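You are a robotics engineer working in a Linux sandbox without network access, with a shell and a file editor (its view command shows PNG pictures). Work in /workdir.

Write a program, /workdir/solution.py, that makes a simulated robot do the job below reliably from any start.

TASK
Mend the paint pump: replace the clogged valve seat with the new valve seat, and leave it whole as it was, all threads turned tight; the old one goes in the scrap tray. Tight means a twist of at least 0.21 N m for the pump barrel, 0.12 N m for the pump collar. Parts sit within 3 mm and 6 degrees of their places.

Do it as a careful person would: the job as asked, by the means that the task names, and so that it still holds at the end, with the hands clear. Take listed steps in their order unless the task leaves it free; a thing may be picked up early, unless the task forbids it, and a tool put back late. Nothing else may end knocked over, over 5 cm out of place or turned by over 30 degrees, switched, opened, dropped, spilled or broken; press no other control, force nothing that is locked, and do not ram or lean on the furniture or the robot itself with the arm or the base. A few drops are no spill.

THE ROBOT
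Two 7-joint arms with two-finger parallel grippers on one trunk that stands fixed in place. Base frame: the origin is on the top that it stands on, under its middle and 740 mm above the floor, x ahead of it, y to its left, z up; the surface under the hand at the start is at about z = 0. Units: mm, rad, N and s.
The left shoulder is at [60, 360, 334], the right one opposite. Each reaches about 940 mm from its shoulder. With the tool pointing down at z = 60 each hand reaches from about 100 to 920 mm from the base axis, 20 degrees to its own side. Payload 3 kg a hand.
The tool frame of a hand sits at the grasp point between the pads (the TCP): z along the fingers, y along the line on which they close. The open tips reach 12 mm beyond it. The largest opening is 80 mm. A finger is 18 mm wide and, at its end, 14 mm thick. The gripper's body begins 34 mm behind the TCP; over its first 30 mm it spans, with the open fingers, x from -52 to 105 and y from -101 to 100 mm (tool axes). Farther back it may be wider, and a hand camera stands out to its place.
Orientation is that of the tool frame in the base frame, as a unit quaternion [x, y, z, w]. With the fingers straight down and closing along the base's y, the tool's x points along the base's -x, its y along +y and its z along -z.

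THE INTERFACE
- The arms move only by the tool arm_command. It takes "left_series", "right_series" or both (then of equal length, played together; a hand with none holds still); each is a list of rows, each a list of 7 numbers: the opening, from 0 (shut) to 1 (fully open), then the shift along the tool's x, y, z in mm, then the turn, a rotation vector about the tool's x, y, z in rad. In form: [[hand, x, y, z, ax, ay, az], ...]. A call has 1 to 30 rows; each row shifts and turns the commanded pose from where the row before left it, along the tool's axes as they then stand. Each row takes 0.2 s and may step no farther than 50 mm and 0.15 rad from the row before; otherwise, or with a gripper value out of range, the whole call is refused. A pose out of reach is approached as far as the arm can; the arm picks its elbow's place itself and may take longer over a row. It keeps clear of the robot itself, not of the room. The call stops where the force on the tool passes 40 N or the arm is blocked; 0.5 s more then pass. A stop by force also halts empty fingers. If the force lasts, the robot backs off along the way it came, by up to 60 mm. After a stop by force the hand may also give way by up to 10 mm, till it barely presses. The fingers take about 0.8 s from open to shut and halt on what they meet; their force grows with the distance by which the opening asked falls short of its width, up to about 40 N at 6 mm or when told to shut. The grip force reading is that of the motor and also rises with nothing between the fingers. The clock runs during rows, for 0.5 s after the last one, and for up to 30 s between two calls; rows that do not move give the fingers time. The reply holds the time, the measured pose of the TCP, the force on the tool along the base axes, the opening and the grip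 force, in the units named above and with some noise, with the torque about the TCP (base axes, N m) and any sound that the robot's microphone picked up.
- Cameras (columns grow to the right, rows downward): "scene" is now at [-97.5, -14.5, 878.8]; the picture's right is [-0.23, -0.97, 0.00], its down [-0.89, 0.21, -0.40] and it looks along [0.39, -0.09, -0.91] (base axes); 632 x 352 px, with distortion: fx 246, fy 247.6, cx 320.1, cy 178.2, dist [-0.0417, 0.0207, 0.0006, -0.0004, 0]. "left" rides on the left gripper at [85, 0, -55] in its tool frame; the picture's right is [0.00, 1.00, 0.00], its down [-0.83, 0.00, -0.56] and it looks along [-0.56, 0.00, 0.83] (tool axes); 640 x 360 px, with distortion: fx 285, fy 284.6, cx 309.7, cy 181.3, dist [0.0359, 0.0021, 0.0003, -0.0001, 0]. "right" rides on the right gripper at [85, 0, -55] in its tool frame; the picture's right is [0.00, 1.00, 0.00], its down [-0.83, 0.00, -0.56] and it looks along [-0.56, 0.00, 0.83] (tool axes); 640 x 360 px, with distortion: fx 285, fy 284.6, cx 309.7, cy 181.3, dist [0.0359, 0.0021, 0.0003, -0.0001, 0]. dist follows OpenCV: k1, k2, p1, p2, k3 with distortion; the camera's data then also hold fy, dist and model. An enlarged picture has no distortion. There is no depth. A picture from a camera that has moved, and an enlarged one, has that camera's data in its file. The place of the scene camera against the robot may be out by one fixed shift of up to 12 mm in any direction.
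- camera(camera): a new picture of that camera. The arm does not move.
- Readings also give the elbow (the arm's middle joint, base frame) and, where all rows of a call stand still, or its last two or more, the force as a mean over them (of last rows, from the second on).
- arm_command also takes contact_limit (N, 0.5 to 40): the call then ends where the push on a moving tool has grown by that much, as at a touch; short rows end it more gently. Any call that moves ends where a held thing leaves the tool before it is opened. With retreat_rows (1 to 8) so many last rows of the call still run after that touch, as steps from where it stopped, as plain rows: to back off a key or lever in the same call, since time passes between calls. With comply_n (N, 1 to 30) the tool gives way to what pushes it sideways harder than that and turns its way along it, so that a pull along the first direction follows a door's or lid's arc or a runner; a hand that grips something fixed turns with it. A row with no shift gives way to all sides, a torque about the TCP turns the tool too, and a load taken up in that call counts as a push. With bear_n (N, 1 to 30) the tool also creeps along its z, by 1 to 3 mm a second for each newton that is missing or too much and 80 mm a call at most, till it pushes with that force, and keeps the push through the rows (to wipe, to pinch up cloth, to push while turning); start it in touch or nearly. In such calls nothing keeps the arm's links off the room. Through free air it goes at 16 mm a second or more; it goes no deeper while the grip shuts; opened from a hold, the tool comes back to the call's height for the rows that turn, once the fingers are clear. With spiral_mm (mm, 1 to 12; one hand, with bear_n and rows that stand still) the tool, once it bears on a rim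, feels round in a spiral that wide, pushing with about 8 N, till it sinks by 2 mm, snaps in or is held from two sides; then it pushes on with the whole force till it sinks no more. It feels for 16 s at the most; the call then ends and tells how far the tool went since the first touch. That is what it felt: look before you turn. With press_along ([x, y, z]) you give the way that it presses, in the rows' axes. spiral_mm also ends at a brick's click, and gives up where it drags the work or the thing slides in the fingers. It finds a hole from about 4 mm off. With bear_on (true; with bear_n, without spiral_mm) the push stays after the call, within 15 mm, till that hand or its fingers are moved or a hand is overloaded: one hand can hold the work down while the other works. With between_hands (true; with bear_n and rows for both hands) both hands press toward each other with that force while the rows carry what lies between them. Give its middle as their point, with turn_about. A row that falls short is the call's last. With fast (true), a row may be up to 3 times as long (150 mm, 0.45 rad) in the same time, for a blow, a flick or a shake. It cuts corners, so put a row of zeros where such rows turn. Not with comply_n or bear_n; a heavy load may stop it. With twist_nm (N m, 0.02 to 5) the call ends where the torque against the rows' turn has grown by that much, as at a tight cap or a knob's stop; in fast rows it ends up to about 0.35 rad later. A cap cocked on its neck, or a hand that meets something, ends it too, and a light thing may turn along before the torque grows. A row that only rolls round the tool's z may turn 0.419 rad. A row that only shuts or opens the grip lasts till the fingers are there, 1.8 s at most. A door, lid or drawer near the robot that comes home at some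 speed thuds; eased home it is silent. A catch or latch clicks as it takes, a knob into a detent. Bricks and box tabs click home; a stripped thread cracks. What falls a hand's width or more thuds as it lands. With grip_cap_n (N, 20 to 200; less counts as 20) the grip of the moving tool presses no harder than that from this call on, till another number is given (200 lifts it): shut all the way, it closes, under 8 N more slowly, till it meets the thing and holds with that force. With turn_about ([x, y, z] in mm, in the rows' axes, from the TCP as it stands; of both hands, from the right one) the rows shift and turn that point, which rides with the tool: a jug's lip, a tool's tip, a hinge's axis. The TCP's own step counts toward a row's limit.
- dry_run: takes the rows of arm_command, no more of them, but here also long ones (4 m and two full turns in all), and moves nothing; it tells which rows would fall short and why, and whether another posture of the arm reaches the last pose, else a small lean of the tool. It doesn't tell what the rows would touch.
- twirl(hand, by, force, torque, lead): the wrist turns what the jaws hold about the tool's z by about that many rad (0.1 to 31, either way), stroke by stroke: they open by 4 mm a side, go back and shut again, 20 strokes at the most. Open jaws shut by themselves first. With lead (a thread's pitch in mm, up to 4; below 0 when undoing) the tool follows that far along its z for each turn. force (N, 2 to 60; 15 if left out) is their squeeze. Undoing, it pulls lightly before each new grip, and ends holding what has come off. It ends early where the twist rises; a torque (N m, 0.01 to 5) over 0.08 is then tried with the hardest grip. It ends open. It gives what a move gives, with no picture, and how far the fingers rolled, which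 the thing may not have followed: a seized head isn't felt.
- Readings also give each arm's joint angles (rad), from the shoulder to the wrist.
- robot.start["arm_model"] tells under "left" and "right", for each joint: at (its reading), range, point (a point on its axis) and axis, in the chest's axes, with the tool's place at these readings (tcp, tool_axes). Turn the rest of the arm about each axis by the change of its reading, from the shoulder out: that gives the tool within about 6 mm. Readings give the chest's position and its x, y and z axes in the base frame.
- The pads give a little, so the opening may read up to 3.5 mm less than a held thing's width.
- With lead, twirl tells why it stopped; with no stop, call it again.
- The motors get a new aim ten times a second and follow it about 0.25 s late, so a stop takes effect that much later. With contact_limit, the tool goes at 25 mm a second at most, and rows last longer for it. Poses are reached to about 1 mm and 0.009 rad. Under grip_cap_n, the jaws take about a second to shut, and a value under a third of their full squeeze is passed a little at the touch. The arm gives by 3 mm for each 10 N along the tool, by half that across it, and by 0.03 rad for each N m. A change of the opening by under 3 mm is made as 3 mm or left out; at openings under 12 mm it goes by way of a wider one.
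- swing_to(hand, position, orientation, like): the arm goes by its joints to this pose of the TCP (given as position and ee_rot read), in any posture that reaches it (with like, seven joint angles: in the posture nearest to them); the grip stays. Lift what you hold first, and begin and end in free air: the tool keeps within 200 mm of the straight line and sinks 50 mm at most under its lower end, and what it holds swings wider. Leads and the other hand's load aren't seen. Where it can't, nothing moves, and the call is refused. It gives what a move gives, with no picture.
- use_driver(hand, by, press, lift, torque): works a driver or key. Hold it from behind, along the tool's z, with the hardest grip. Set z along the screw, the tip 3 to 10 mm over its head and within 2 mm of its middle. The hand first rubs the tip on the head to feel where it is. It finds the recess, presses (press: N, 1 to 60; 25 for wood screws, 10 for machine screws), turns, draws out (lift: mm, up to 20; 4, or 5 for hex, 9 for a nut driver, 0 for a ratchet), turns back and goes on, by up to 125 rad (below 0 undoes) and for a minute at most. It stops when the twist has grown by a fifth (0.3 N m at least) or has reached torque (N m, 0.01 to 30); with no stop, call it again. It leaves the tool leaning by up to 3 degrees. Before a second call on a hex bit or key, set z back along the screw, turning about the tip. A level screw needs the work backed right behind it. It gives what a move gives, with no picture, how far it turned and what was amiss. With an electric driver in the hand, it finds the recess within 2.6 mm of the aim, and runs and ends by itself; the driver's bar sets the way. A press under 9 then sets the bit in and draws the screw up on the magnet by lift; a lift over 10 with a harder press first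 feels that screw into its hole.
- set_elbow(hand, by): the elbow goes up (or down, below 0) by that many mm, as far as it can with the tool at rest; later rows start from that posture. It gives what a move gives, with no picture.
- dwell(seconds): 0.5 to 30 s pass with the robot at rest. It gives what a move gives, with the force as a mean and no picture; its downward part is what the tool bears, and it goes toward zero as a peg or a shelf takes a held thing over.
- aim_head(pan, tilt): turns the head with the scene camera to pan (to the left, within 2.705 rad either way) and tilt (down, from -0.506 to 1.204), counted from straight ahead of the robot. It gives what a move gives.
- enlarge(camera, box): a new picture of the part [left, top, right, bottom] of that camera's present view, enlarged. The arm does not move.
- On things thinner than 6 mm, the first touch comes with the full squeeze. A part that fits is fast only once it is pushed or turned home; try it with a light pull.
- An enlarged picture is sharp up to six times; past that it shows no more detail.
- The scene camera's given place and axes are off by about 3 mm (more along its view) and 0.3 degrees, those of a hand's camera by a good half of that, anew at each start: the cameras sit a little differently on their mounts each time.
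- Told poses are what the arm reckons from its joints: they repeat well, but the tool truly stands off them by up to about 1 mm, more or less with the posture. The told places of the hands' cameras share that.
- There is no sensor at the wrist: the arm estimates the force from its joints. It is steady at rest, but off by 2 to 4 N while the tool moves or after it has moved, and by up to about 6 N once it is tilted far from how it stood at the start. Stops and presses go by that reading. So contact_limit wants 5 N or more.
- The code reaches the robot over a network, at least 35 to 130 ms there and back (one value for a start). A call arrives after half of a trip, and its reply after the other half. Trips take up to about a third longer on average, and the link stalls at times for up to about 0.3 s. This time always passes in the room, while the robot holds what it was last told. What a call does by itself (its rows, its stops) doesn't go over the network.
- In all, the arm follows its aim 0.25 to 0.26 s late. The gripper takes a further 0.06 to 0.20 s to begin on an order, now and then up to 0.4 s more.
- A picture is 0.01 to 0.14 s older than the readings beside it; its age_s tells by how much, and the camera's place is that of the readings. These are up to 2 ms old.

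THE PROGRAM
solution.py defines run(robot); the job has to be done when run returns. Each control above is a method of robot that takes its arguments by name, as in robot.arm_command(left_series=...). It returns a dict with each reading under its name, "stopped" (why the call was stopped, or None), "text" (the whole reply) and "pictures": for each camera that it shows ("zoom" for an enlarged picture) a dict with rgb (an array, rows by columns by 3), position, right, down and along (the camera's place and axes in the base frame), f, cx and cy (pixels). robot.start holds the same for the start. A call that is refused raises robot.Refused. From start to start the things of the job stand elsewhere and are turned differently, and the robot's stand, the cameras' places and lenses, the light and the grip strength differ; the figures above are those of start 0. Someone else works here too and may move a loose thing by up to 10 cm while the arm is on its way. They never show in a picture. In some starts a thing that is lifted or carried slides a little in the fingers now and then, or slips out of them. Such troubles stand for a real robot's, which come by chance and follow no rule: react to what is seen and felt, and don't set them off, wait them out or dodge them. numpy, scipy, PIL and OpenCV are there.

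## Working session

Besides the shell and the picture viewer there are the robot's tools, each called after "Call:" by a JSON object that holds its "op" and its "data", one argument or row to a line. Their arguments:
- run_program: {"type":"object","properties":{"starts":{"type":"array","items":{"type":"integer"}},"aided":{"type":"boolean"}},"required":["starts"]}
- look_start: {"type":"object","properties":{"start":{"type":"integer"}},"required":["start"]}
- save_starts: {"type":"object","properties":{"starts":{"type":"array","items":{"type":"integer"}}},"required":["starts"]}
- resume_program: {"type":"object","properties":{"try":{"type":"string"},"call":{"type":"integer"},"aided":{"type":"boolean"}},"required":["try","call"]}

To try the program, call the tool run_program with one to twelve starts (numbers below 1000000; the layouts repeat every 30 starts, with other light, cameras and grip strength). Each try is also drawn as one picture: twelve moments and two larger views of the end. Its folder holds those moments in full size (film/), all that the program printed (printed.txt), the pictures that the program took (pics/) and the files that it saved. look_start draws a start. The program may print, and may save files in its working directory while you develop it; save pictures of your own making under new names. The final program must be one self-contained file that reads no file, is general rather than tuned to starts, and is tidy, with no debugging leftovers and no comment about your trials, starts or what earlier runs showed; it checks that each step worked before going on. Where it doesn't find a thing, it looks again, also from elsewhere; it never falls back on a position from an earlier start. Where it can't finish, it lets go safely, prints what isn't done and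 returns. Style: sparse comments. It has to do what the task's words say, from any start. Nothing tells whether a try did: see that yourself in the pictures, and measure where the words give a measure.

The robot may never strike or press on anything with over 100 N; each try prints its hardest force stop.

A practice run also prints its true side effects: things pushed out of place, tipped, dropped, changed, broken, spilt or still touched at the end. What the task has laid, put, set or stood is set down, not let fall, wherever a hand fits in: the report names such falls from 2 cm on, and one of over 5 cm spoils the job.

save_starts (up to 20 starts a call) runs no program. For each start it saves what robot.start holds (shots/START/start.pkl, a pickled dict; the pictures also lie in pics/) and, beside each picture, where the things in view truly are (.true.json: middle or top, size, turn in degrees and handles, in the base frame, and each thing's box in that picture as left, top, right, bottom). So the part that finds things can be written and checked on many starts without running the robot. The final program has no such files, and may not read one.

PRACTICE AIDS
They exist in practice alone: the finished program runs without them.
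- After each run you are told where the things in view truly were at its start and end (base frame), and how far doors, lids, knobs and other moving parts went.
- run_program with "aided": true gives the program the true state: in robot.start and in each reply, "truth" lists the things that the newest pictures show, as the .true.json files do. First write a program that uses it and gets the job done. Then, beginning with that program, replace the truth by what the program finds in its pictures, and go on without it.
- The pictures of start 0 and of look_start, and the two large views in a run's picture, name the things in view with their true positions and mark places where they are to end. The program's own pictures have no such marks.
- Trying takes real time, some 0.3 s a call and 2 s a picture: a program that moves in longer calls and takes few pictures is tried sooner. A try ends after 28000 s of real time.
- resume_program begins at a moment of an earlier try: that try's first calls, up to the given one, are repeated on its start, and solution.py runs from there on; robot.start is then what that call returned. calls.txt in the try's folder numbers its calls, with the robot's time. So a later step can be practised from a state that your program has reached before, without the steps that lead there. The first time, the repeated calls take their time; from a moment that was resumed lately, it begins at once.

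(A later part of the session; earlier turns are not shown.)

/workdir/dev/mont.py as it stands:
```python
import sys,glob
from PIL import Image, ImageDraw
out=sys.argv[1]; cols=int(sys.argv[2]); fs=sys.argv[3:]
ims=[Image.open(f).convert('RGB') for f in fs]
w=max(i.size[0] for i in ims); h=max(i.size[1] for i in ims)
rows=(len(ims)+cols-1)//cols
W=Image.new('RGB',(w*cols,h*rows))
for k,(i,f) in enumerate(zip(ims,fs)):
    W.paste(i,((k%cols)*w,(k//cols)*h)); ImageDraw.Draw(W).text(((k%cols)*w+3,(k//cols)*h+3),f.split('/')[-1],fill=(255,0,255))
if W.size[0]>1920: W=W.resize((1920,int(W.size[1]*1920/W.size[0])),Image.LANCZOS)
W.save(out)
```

View /tmp/m1.png

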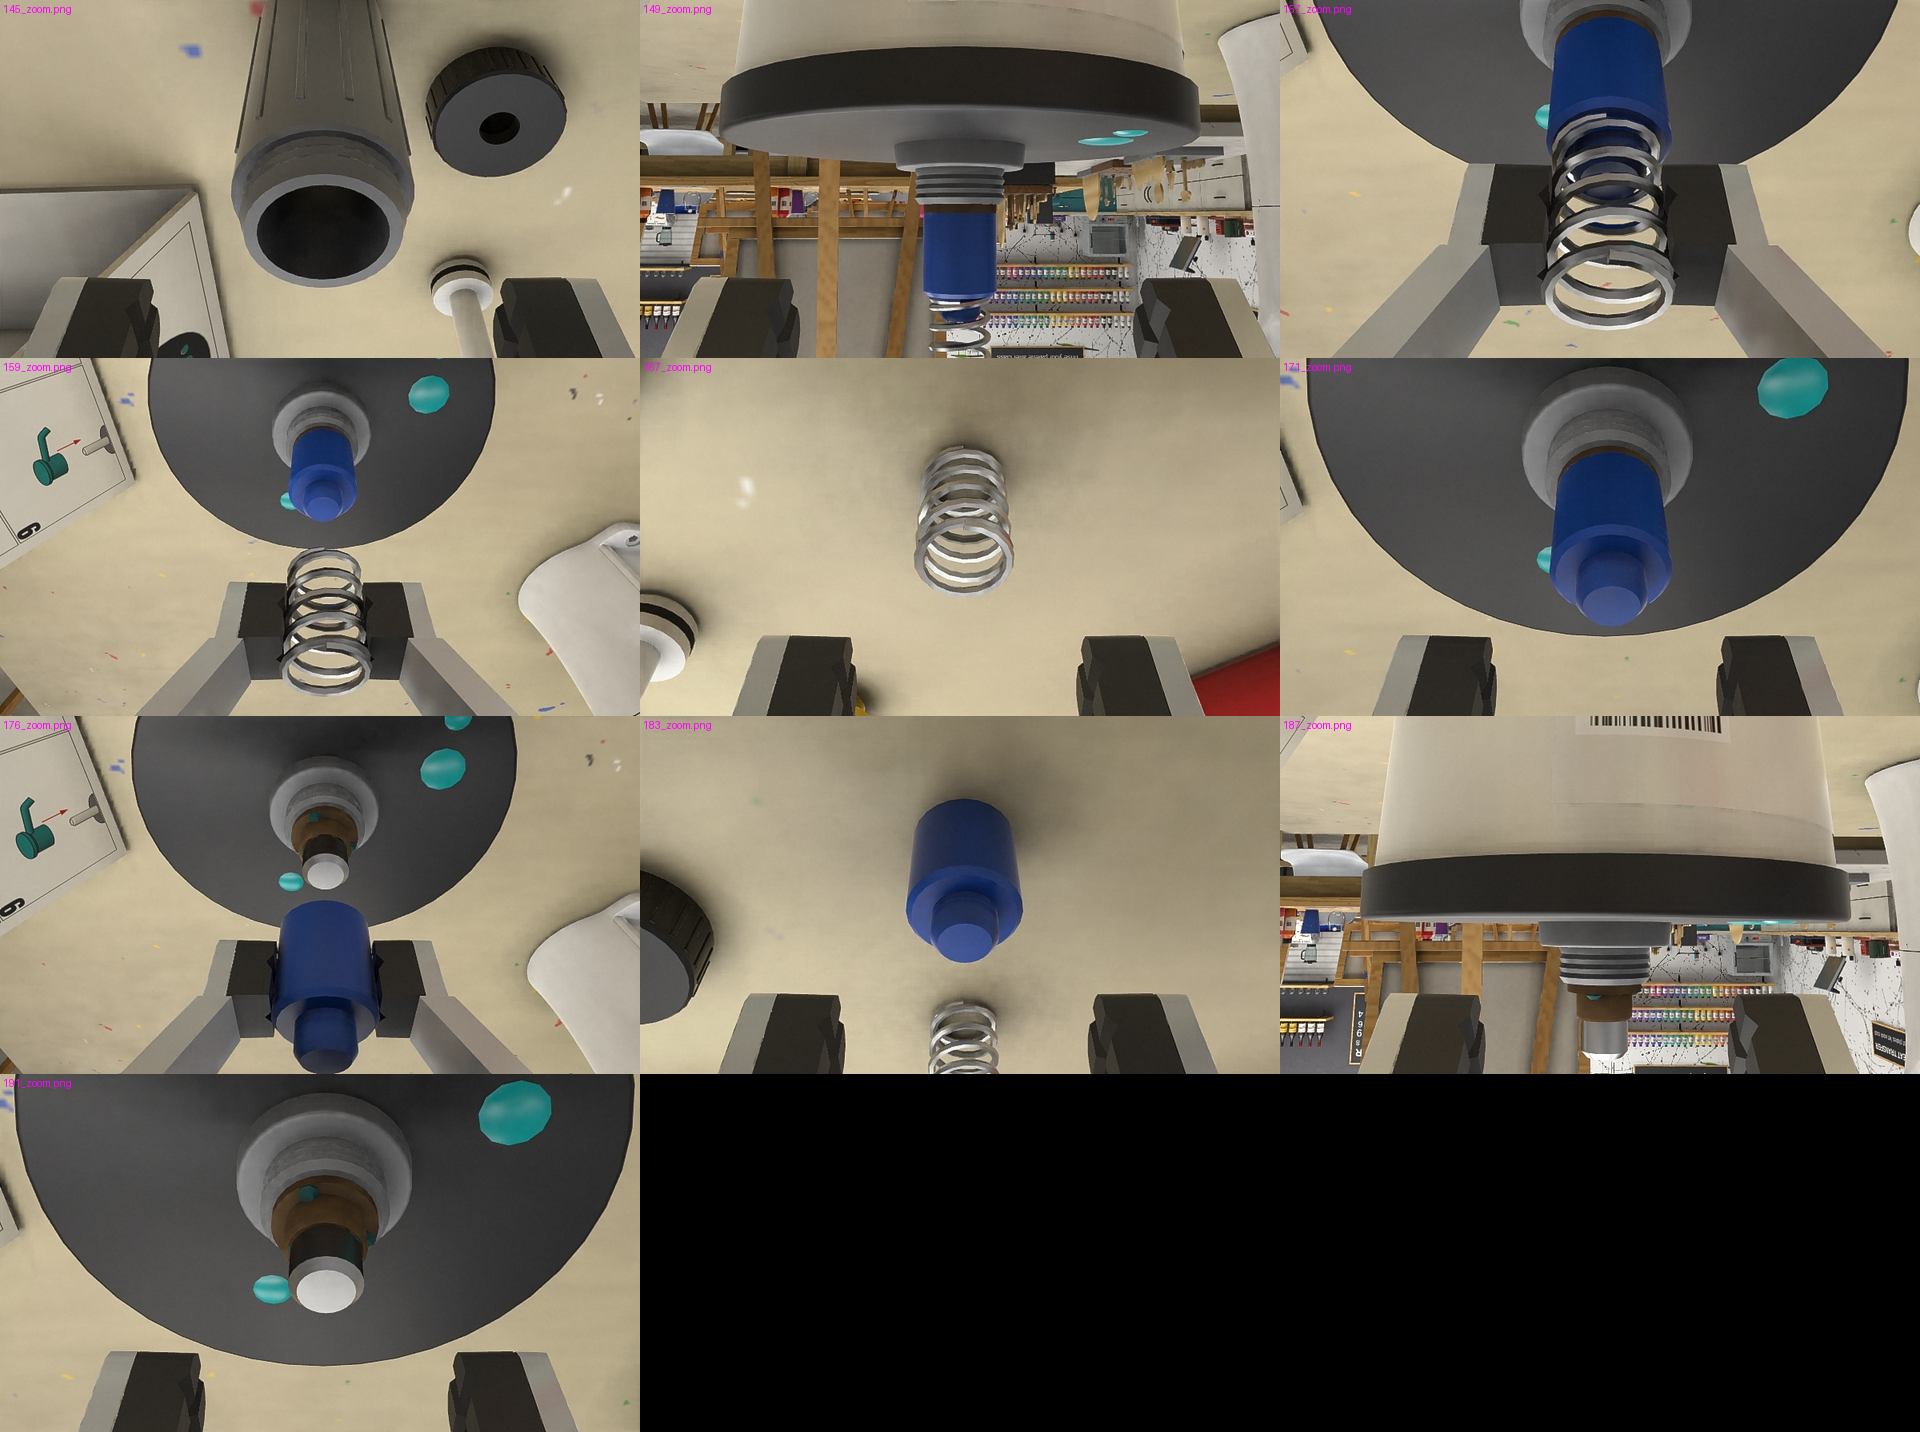

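View /tmp/m2.png

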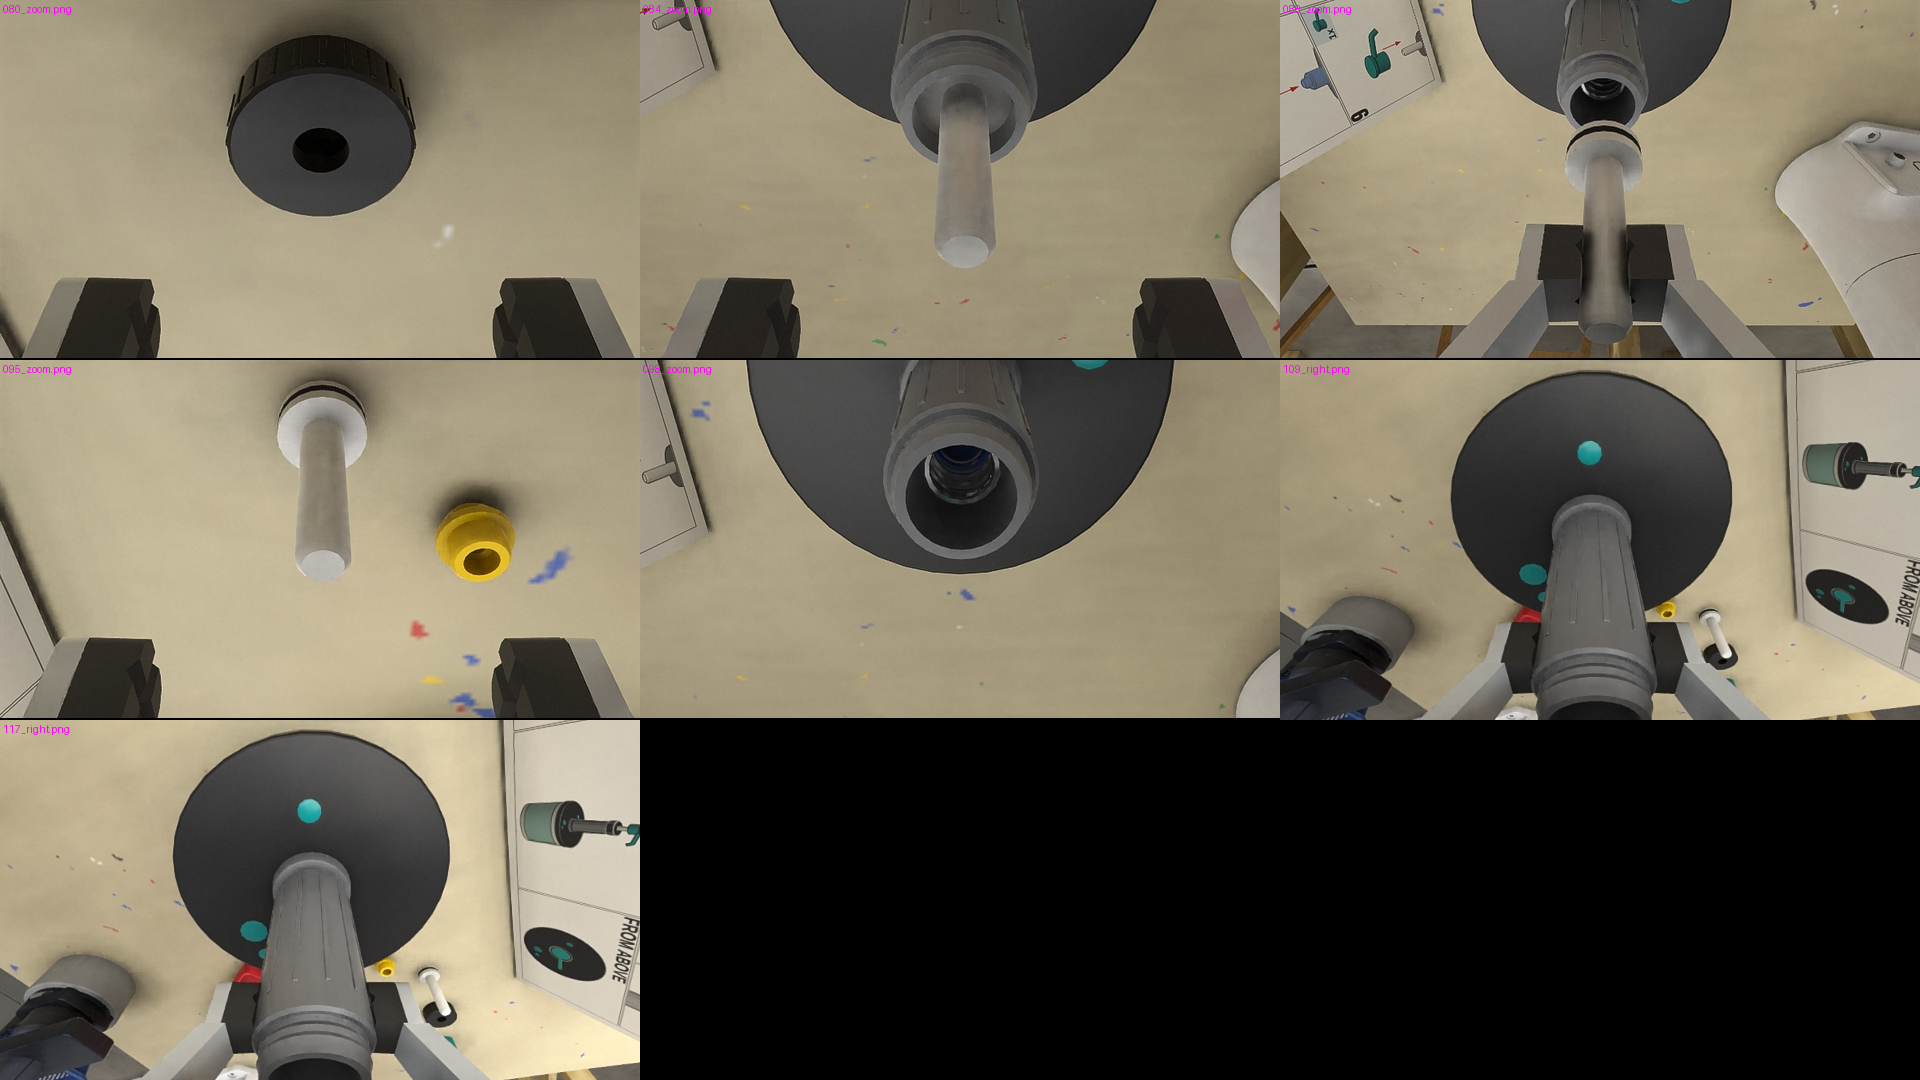

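```bash
cd /workdir; python - <<'E'
import json,pickle,numpy as np
for n in range(20):
    T={}
    for c in ('scene','left','right'):
        for o in json.load(open(f'shots/{n}/pics/000_{c}.true.json'))['things']: T[o['name']]=o
    s=pickle.load(open(f'shots/{n}/start.pkl','rb'))
    g=lambda k,f='centre': (T[k][f][:2],T[k]['yaw']) if k in T else None
    print(n,g('paint tub'),g('leaflet'),g('pump scrap','top'),g('valve seat'),s['chest position'],np.round(s['pictures']['scene']['position']))
s=pickle.load(open(f'shots/0/start.pkl','rb'))
print(s.keys()); print(s['arm_model']['left'])
E
grep -h "held\|DROP\|since" runs/013_start*/log.txt | tr '\n' ' '; echo; tail -25 runs/013_start5/log.txt; tail -12 runs/008_start0/log.txt; cat dev/kin.py; cat dev/e9.py
```

```text
0 ([350.0, 100.0], -90.0) ([615.0, 11.0], -88.0) ([188.0, -114.0], -144.0) ([371.0, -109.0], 58.0) [-0.0, -0.1, 334.0] [-98. -14. 879.]
1 None ([589.0, -190.0], -90.0) ([180.0, -144.0], -80.0) ([119.0, -14.0], -70.0) [0.1, 0.1, 333.9] [-93.   1. 881.]
2 None ([531.0, 25.0], -94.0) ([291.0, -91.0], -110.0) None [0.1, -0.2, 333.9] [-90.  -9. 884.]
3 ([350.0, 150.0], -90.0) ([604.0, 67.0], -93.0) ([161.0, 1.0], 46.0) ([416.0, 18.0], 115.0) [-0.2, 0.0, 334.1] [-96.  15. 880.]
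4 ([300.0, 150.0], -90.0) ([499.0, -31.0], -89.0) ([245.0, -118.0], -129.0) ([331.0, 19.0], -172.0) [-0.0, 0.1, 333.9] [-86.  -8. 888.]
5 ([350.0, 100.0], -90.0) ([630.0, -155.0], -97.0) ([176.0, -73.0], -69.0) ([466.0, -21.0], 120.0) [-0.0, 0.2, 333.9] [-96. -11. 879.]
6 None ([562.0, -113.0], -99.0) ([174.0, -61.0], -166.0) ([169.0, 157.0], 17.0) [-0.1, 0.3, 334.1] [-87.  -6. 886.]
7 None ([639.0, -36.0], -89.0) ([358.0, -174.0], -116.0) ([446.0, -45.0], -130.0) [0.0, 0.0, 334.1] [-87.  -2. 887.]
8 None ([612.0, -47.0], -81.0) ([330.0, -179.0], 143.0) ([272.0, -28.0], 150.0) [0.1, -0.1, 333.9] [-93. -16. 883.]
9 ([350.0, 100.0], -90.0) ([582.0, -235.0], -84.0) ([289.0, -176.0], -111.0) ([243.0, -29.0], -175.0) [0.1, 0.1, 333.9] [-90. -10. 884.]
10 None ([451.0, -212.0], -94.0) ([186.0, -194.0], -106.0) ([116.0, -48.0], -39.0) [0.0, 0.1, 334.0] [-100.    8.  876.]
11 None ([572.0, -69.0], -85.0) ([104.0, -114.0], -179.0) ([302.0, -81.0], 17.0) [-0.1, 0.1, 334.1] [-99.  -5. 877.]
12 ([300.0, 150.0], -90.0) ([532.0, -7.0], -90.0) ([175.0, -167.0], -91.0) ([180.0, -14.0], -137.0) [0.1, 0.0, 333.9] [-96.  -9. 879.]
13 None ([602.0, -3.0], -79.0) ([148.0, -90.0], -5.0) ([213.0, 39.0], 139.0) [0.1, -0.0, 334.3] [-95.  18. 882.]
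14 ([300.0, 150.0], -90.0) ([509.0, -181.0], -74.0) ([136.0, -111.0], -38.0) ([169.0, 149.0], 70.0) [-0.1, 0.1, 333.9] [-93.  -4. 881.]
15 None ([616.0, -71.0], -98.0) ([358.0, -179.0], -83.0) ([245.0, -48.0], -139.0) [0.2, 0.0, 334.0] [-91.   9. 883.]
16 None ([461.0, -194.0], -94.0) ([216.0, -154.0], 57.0) ([134.0, -16.0], -70.0) [-0.0, -0.1, 334.0] [-96. -11. 880.]
17 ([300.0, 150.0], -90.0) ([555.0, 61.0], -100.0) ([328.0, -185.0], -64.0) ([344.0, -12.0], -113.0) [-0.0, 0.0, 333.9] [-96. -18. 880.]
18 ([300.0, 150.0], -90.0) ([557.0, -15.0], -100.0) ([165.0, -95.0], -118.0) ([318.0, 24.0], -119.0) [-0.1, -0.1, 333.9] [-98.  -7. 878.]
19 ([350.0, 150.0], -90.0) ([590.0, -70.0], -85.0) ([336.0, -103.0], -111.0) ([202.0, -108.0], 68.0) [0.2, 0.1, 333.9] [-89.  -7. 885.]
dict_keys(['stopped', 'text', 'time_s', 'left_position', 'left_ee_rot', 'left_force', 'left_ft_torque', 'left_grip_width', 'left_gripper_force', 'left_joint angles', 'left_elbow', 'right_position', 'right_ee_rot', 'right_force', 'right_ft_torque', 'right_grip_width', 'right_gripper_force', 'right_joint angles', 'right_elbow', 'chest position', 'chest axes', 'head pan, tilt', 'pictures', 'arm_model'])
{'at': [0.10315, -0.514, 0.00349, 2.36405, 0.00279, 1.29119, 0.10856], 'range': [[-2.86234, 2.86234], [-1.72788, 1.72788], [-2.86234, 2.86234], [0.10472, 3.03687], [-2.86234, 2.86234], [-0.57596, 3.12414], [-3.64774, 2.07694]], 'point': [[60.0, 360.0, 0.0], [60.0, 360.0, 0.0], [-94.5, 376.0, 275.2], [-23.1, 368.3, 315.8], [366.6, 326.9, 289.2], [366.6, 326.9, 289.2], [454.1, 317.5, 182.2]], 'axis': [[0.0, 0.0, -1.0], [0.1029, 0.9947, 0.0], [0.489, -0.0506, -0.8708], [0.1059, 0.9944, 0.0017], [-0.9559, 0.1013, 0.2757], [0.1051, 0.9945, -0.0011], [-0.0002, 0.0011, 1.0]], 'slides': [False, False, False, False,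 False, False, False], 'tcp': [454.1, 317.4, 82.2], 'tool_axes': [[-1.0, -0.0033, -0.0002], [-0.0033, 1.0, -0.0011], [0.0002, -0.0011, -1.0]]}
   held 8.0    held 10.5    held 7.799999999999997    held 10.299999999999983    held 7.599999999999994    held 7.800000000000011    held 5.0    held 7.799999999999983    held 9.5    held 8.800000000000011    held 13.0    held 8.5    held 11.800000000000011    held 10.199999999999989    held 12.399999999999977    held 12.400000000000091    held 7.5    held 8.0    held 7.099999999999994    held 9.900000000000006    held 6.900000000000006    held 7.399999999999977    held 4.700000000000017    held 7.099999999999994    held 12.299999999999983    held 5.699999999999989    held 9.800000000000011    held 8.0    held 10.799999999999955 [swing stopped] t=409.3 p=[360.9 -40.9 156.5] yaw=90.0 z=[0.4 0.2] w=0.0 f=[-0.4 -0.7 -1.1] tz=0.05 q3=0.06 ['stopped (right hand): the held thing left the tool; the commanded pose is now the measured one'] [DROPPED plunger] t=409.3 p=[360.9 -40.9 156.5] yaw=90.0 z=[0.4 0.2] w=0.0 f=[-0.4 -0.7 -1.1] tz=0.05 q3=0.06 ['stopped (right hand): the held thing left the tool; the commanded pose is now the measured one'] since lift 2.400000000000034    held 8.2    held 10.600000000000009    held 8.199999999999989    held 10.5    held 7.5    held 7.899999999999977    held 4.800000000000011    held 7.800000000000011    held 8.899999999999977    held 9.5    held 10.399999999999977    held 8.600000000000023    held 15.199999999999989    held 11.300000000000011    held 11.100000000000023    held 10.599999999999909 
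[over stack] t=325.6 p=[349.7  99.8 220.7] yaw=90.1 z=[-0.1  0.1] w=38.2 f=[ 0.8 -0.9 -0.3] tz=-0.09 q3=0.06 
[inserted barrel dz=1.1] t=327.4 p=[349.5  99.7 214.1] yaw=90.1 z=[-0.1  0.1] w=38.2 f=[ 0.5 -2.8  0.6] tz=0.13 q3=0.06 ['stopped in row 7 (right hand): the force on the tool changed by as much as was asked; the commanded pose now l']
   held 10.799999999999955
[back] t=329.4 p=[349.7 100.1 213.3] yaw=-131.8 z=[-0.1 -0.2] w=38.0 f=[-0.1 -2.3 -2. ] tz=-0.49 q3=0.28 
[screw] t=335.3 p=[349.8 100.3 211.4] yaw=-23.0 z=[ 0.1 -0.1] w=38.0 f=[-0.1 -1.6 -3.8] tz=0.04 q3=-0.04 
   now barrel ([350.0, 100.0, 185.0], 0, 47.0)
[screw] t=348.6 p=[349.7 100.  210.3] yaw=-23.4 z=[-0.1  0. ] w=38.4 f=[-0.1 -1.3 -0.9] tz=0.03 q3=-0.06 
   now barrel ([350.0, 100.0, 183.0], 0, 154.0)
[screw] t=360.6 p=[349.8 100.2 208.4] yaw=-23.5 z=[ 0.1 -0. ] w=37.4 f=[-0.4 -0.9  3.9] tz=-0.03 q3=-0.07 
   now barrel ([350.0, 100.0, 181.0], 0, -98.0)
[screw] t=372.7 p=[349.9 100.2 205.6] yaw=-23.4 z=[-0.1 -0.1] w=38.4 f=[0.7 0.6 0.2] tz=0.01 q3=-0.08 
   now barrel ([350.0, 100.0, 179.0], 0, 9.0)
[twirl] t=396.6 p=[349.4  99.3 204.3] yaw=4.6 z=[-0.1 -0.1] w=58.6 f=[-1.6 -1.  -1.7] tz=0.06 q3=0.04 ['fingers rolled: 1.117', 'strokes: 3', 'stopped: the twist at the wrist rose to the torque asked for']
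   now barrel ([349.0, 99.0, 178.0], 0, -71.0)
[grip plunger] t=406.9 p=[349.8 -50.4  50.9] yaw=90.2 z=[ 0.1 -0.1] w=11.1 f=[ 0.  -0.7  0. ] tz=0.07 q3=0.02 
[swing stopped] t=409.3 p=[360.9 -40.9 156.5] yaw=90.0 z=[0.4 0.2] w=0.0 f=[-0.4 -0.7 -1.1] tz=0.05 q3=0.06 ['stopped (right hand): the held thing left the tool; the commanded pose is now the measured one']
[DROPPED plunger] t=409.3 p=[360.9 -40.9 156.5] yaw=90.0 z=[0.4 0.2] w=0.0 f=[-0.4 -0.7 -1.1] tz=0.05 q3=0.06 ['stopped (right hand): the held thing left the tool; the commanded pose is now the measured one']
since lift 2.400000000000034
FAIL dropped plunger
    valve seat [349.0, 99.0, 146.0] 0
    pump plunger [414.0, -30.0, 10.0] 98
    pump barrel [349.0, 99.0, 178.0] 0
    pump collar [527.0, 149.0, 8.0] 0
    pump head [200.0, 170.0, 14.0] 0
    clogged valve seat [203.0, -65.0, 14.0] 0
    T clogged valve seat centre=[350.0, 100.0, 146.0] size=[25.0, 25.0, 20.0] yaw=-90.0 tilt=0 foot_top_z=[136.0, 156.0]
[set barrel] t=280.8 p=[ 299.6 -259.6   82.2] yaw=90.2 z=[0.2 0. ] w=0.0 gf=29.2 f=[-0.6  1.2  0.9] tq=[-0.11  0.12  0.12]  
    T valve seat centre=[371.0, -109.0, 10.0] size=[25.0, 25.0, 20.0] yaw=58.0 tilt=0 foot_top_z=[0.0, 20.0]
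    T valve seat centre=[371.0, -109.0, 10.0] size=[25.0, 25.0, 20.0] yaw=58.0 tilt=0 foot_top_z=[0.0, 20.0]
    T poppet cage centre=[222.0, 210.0, 18.0] size=[25.0, 25.0, 35.0] yaw=-131.0 tilt=89 foot_top_z=[0.0, 36.0]
    T spring centre=[244.0, 189.0, 14.0] size=[21.0, 20.0, 30.0] yaw=-148.0 tilt=108 foot_top_z=[-4.0, 32.0]
[spring] t=296.1 p=[350.3 100.4 194.5] yaw=90.4 z=[-0.1 -0.2] w=0.0 gf=31.0 f=[-0.3  1.2  0. ] tq=[-0.12  0.   -0.01]  
[up] t=298.5 p=[349.2 100.1 252.2] yaw=90.4 z=[-0.1 -0.2] w=0.0 gf=30.9 f=[-0.3  1.4 -0.3] tq=[-0.33  0.03 -0.13]  
    T valve seat centre=[371.0, -109.0, 10.0] size=[25.0, 25.0, 20.0] yaw=58.0 tilt=0 foot_top_z=[0.0, 20.0]
    T poppet cage centre=[222.0, 210.0, 18.0] size=[25.0, 25.0, 35.0] yaw=-131.0 tilt=89 foot_top_z=[0.0, 36.0]
    T spring centre=[244.0, 189.0, 14.0] size=[21.0, 20.0, 30.0] yaw=-148.0 tilt=108 foot_top_z=[-4.0, 32.0]
[set spring] t=307.3 p=[249.5  -9.8  31.8] yaw=89.9 z=[0. 0.] w=0.0 gf=30.6 f=[0.7 1.1 1.6] tq=[-0.14  0.14  0.02]  
import numpy as np, pickle
from scipy.spatial.transform import Rotation as Rot
np.set_printoptions(precision=2, suppress=True, linewidth=200)
DOWN = np.array([[-1.,0,0],[0,1,0],[0,0,-1]])
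def down(yaw=0., tilt=0.):
    return Rot.from_euler('z',yaw).as_matrix()@DOWN@Rot.from_euler('y',tilt).as_matrix()
def rotm(a,t):
    K=np.array([[0,-a[2],a[1]],[a[2],0,-a[0]],[-a[1],a[0],0]])
    return np.eye(3)+np.sin(t)*K+(1-np.cos(t))*K@K
class Kin:
    def __init__(s,start,side):
        m=start['arm_model'][side]; c=np.array(start['chest position'])
        s.at=np.array(m['at']); s.rng=np.array(m['range']); s.pt=np.array(m['point'])+c; s.ax=np.array(m['axis']); s.ax/=np.linalg.norm(s.ax,axis=1)[:,None]
        s.tcp=np.array(m['tcp'])+c; s.R0=np.array(m['tool_axes']).T
    def fk(s,q):
        R=np.eye(3); t=np.zeros(3); P=[];A=[]
        for i in range(7):
            P.append(R@s.pt[i]+t); A.append(R@s.ax[i])
            Ri=rotm(s.ax[i],q[i]-s.at[i]); t=t+R@(s.pt[i]-Ri@s.pt[i]); R=R@Ri
        return R@s.tcp+t,R@s.R0,np.array(P),np.array(A)
    def ik(s,p,R,q):
        q=np.array(q,float); free=[0,1,3,4,5,6]
        for it in range(40):
            t,Q,P,A=s.fk(q)
            e=np.r_[(p-t)/300,Rot.from_matrix(R@Q.T).as_rotvec()]
            if np.linalg.norm(e)<1e-4: return q
            J=np.vstack([np.cross(A,t-P).T/300,A.T])[:,free]
            d=J.T@np.linalg.solve(J@J.T+1e-4*np.eye(6),e)
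            q[free]+=d*min(1,0.5/np.abs(d).max())
if __name__=='__main__':
    st=pickle.load(open('/workdir/shots/0/start.pkl','rb')); k=Kin(st,'right')
    print(k.fk([-0.81,-0.89,1.68,2.15,1.01,1.14,-1.22])[:2])
    for z in (15,160,300):
      for r in (200,220,240,260,280,300,320,350,450,550,650,750):
        out=[]
        for tilt in (0,0.3):
            q=k.ik(np.array([60+r,-360,z]),down(0,tilt),[0,0,0,2.2,0,1,0]); out.append(q)
        print(z,r,*out)
def run(robot):
    j=Job(robot); a=j.a; l=j.l; a.g=a.w/80; ax=np.array([350,99.5])
    a.line(a.cp+UP*250); a.swing(np.r_[ax,260],down(np.pi/2)); a.grip(58)
    for phi in (90,75,60,45):
        phi=np.radians(phi); R=down(phi+np.pi,-1.05); p=np.r_[ax+58*np.array([np.cos(phi),np.sin(phi)]),140]
        q=l.ik(p,R); log(phi,q)
        if q is not None: break
    l.grip(50); l.swing(p+UP*80-R[:,2]*60,R); l.line(p+UP*8); l.show('left')
    l.cmd([[l.g,0,0,0,0,0,0]]*8,bear_n=15,bear_on=True,press_along=(R.T@-UP).tolist()); l.show('bear')
    a.line(np.r_[ax,209]); a.settle(np.r_[ax,209],down(np.pi/2)); a.grip(0); a.show('grip')
    robot.enlarge(camera='scene',box=[180,90,340,200])
    def look():
        r=robot.camera(camera='right'); T=j.note(r); log('     ',[(n,T[n]['centre'],T[n]['yaw']) for n in ('pump barrel','paint tub') if n in T])
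    for d,n in ((-0.05,8),(0.05,26)):
        for k in range(n):
            a.cmd([[0,0,0,0,0,0,d]]+[[0]*7]*3); a.show('t')
            if k%4==3: look()
    l.take(a.r); l.show('left')
```

```bash
cd /workdir; python dev/mont.py /tmp/m1.png 3 runs/003_start0/pics/00[1-7]_zoom.png runs/004_start0/pics/01[17]_zoom.png runs/012_start0/pics/*zoom.png runs/005_start0/pics/022_right.png
```

```text
(no output)
```

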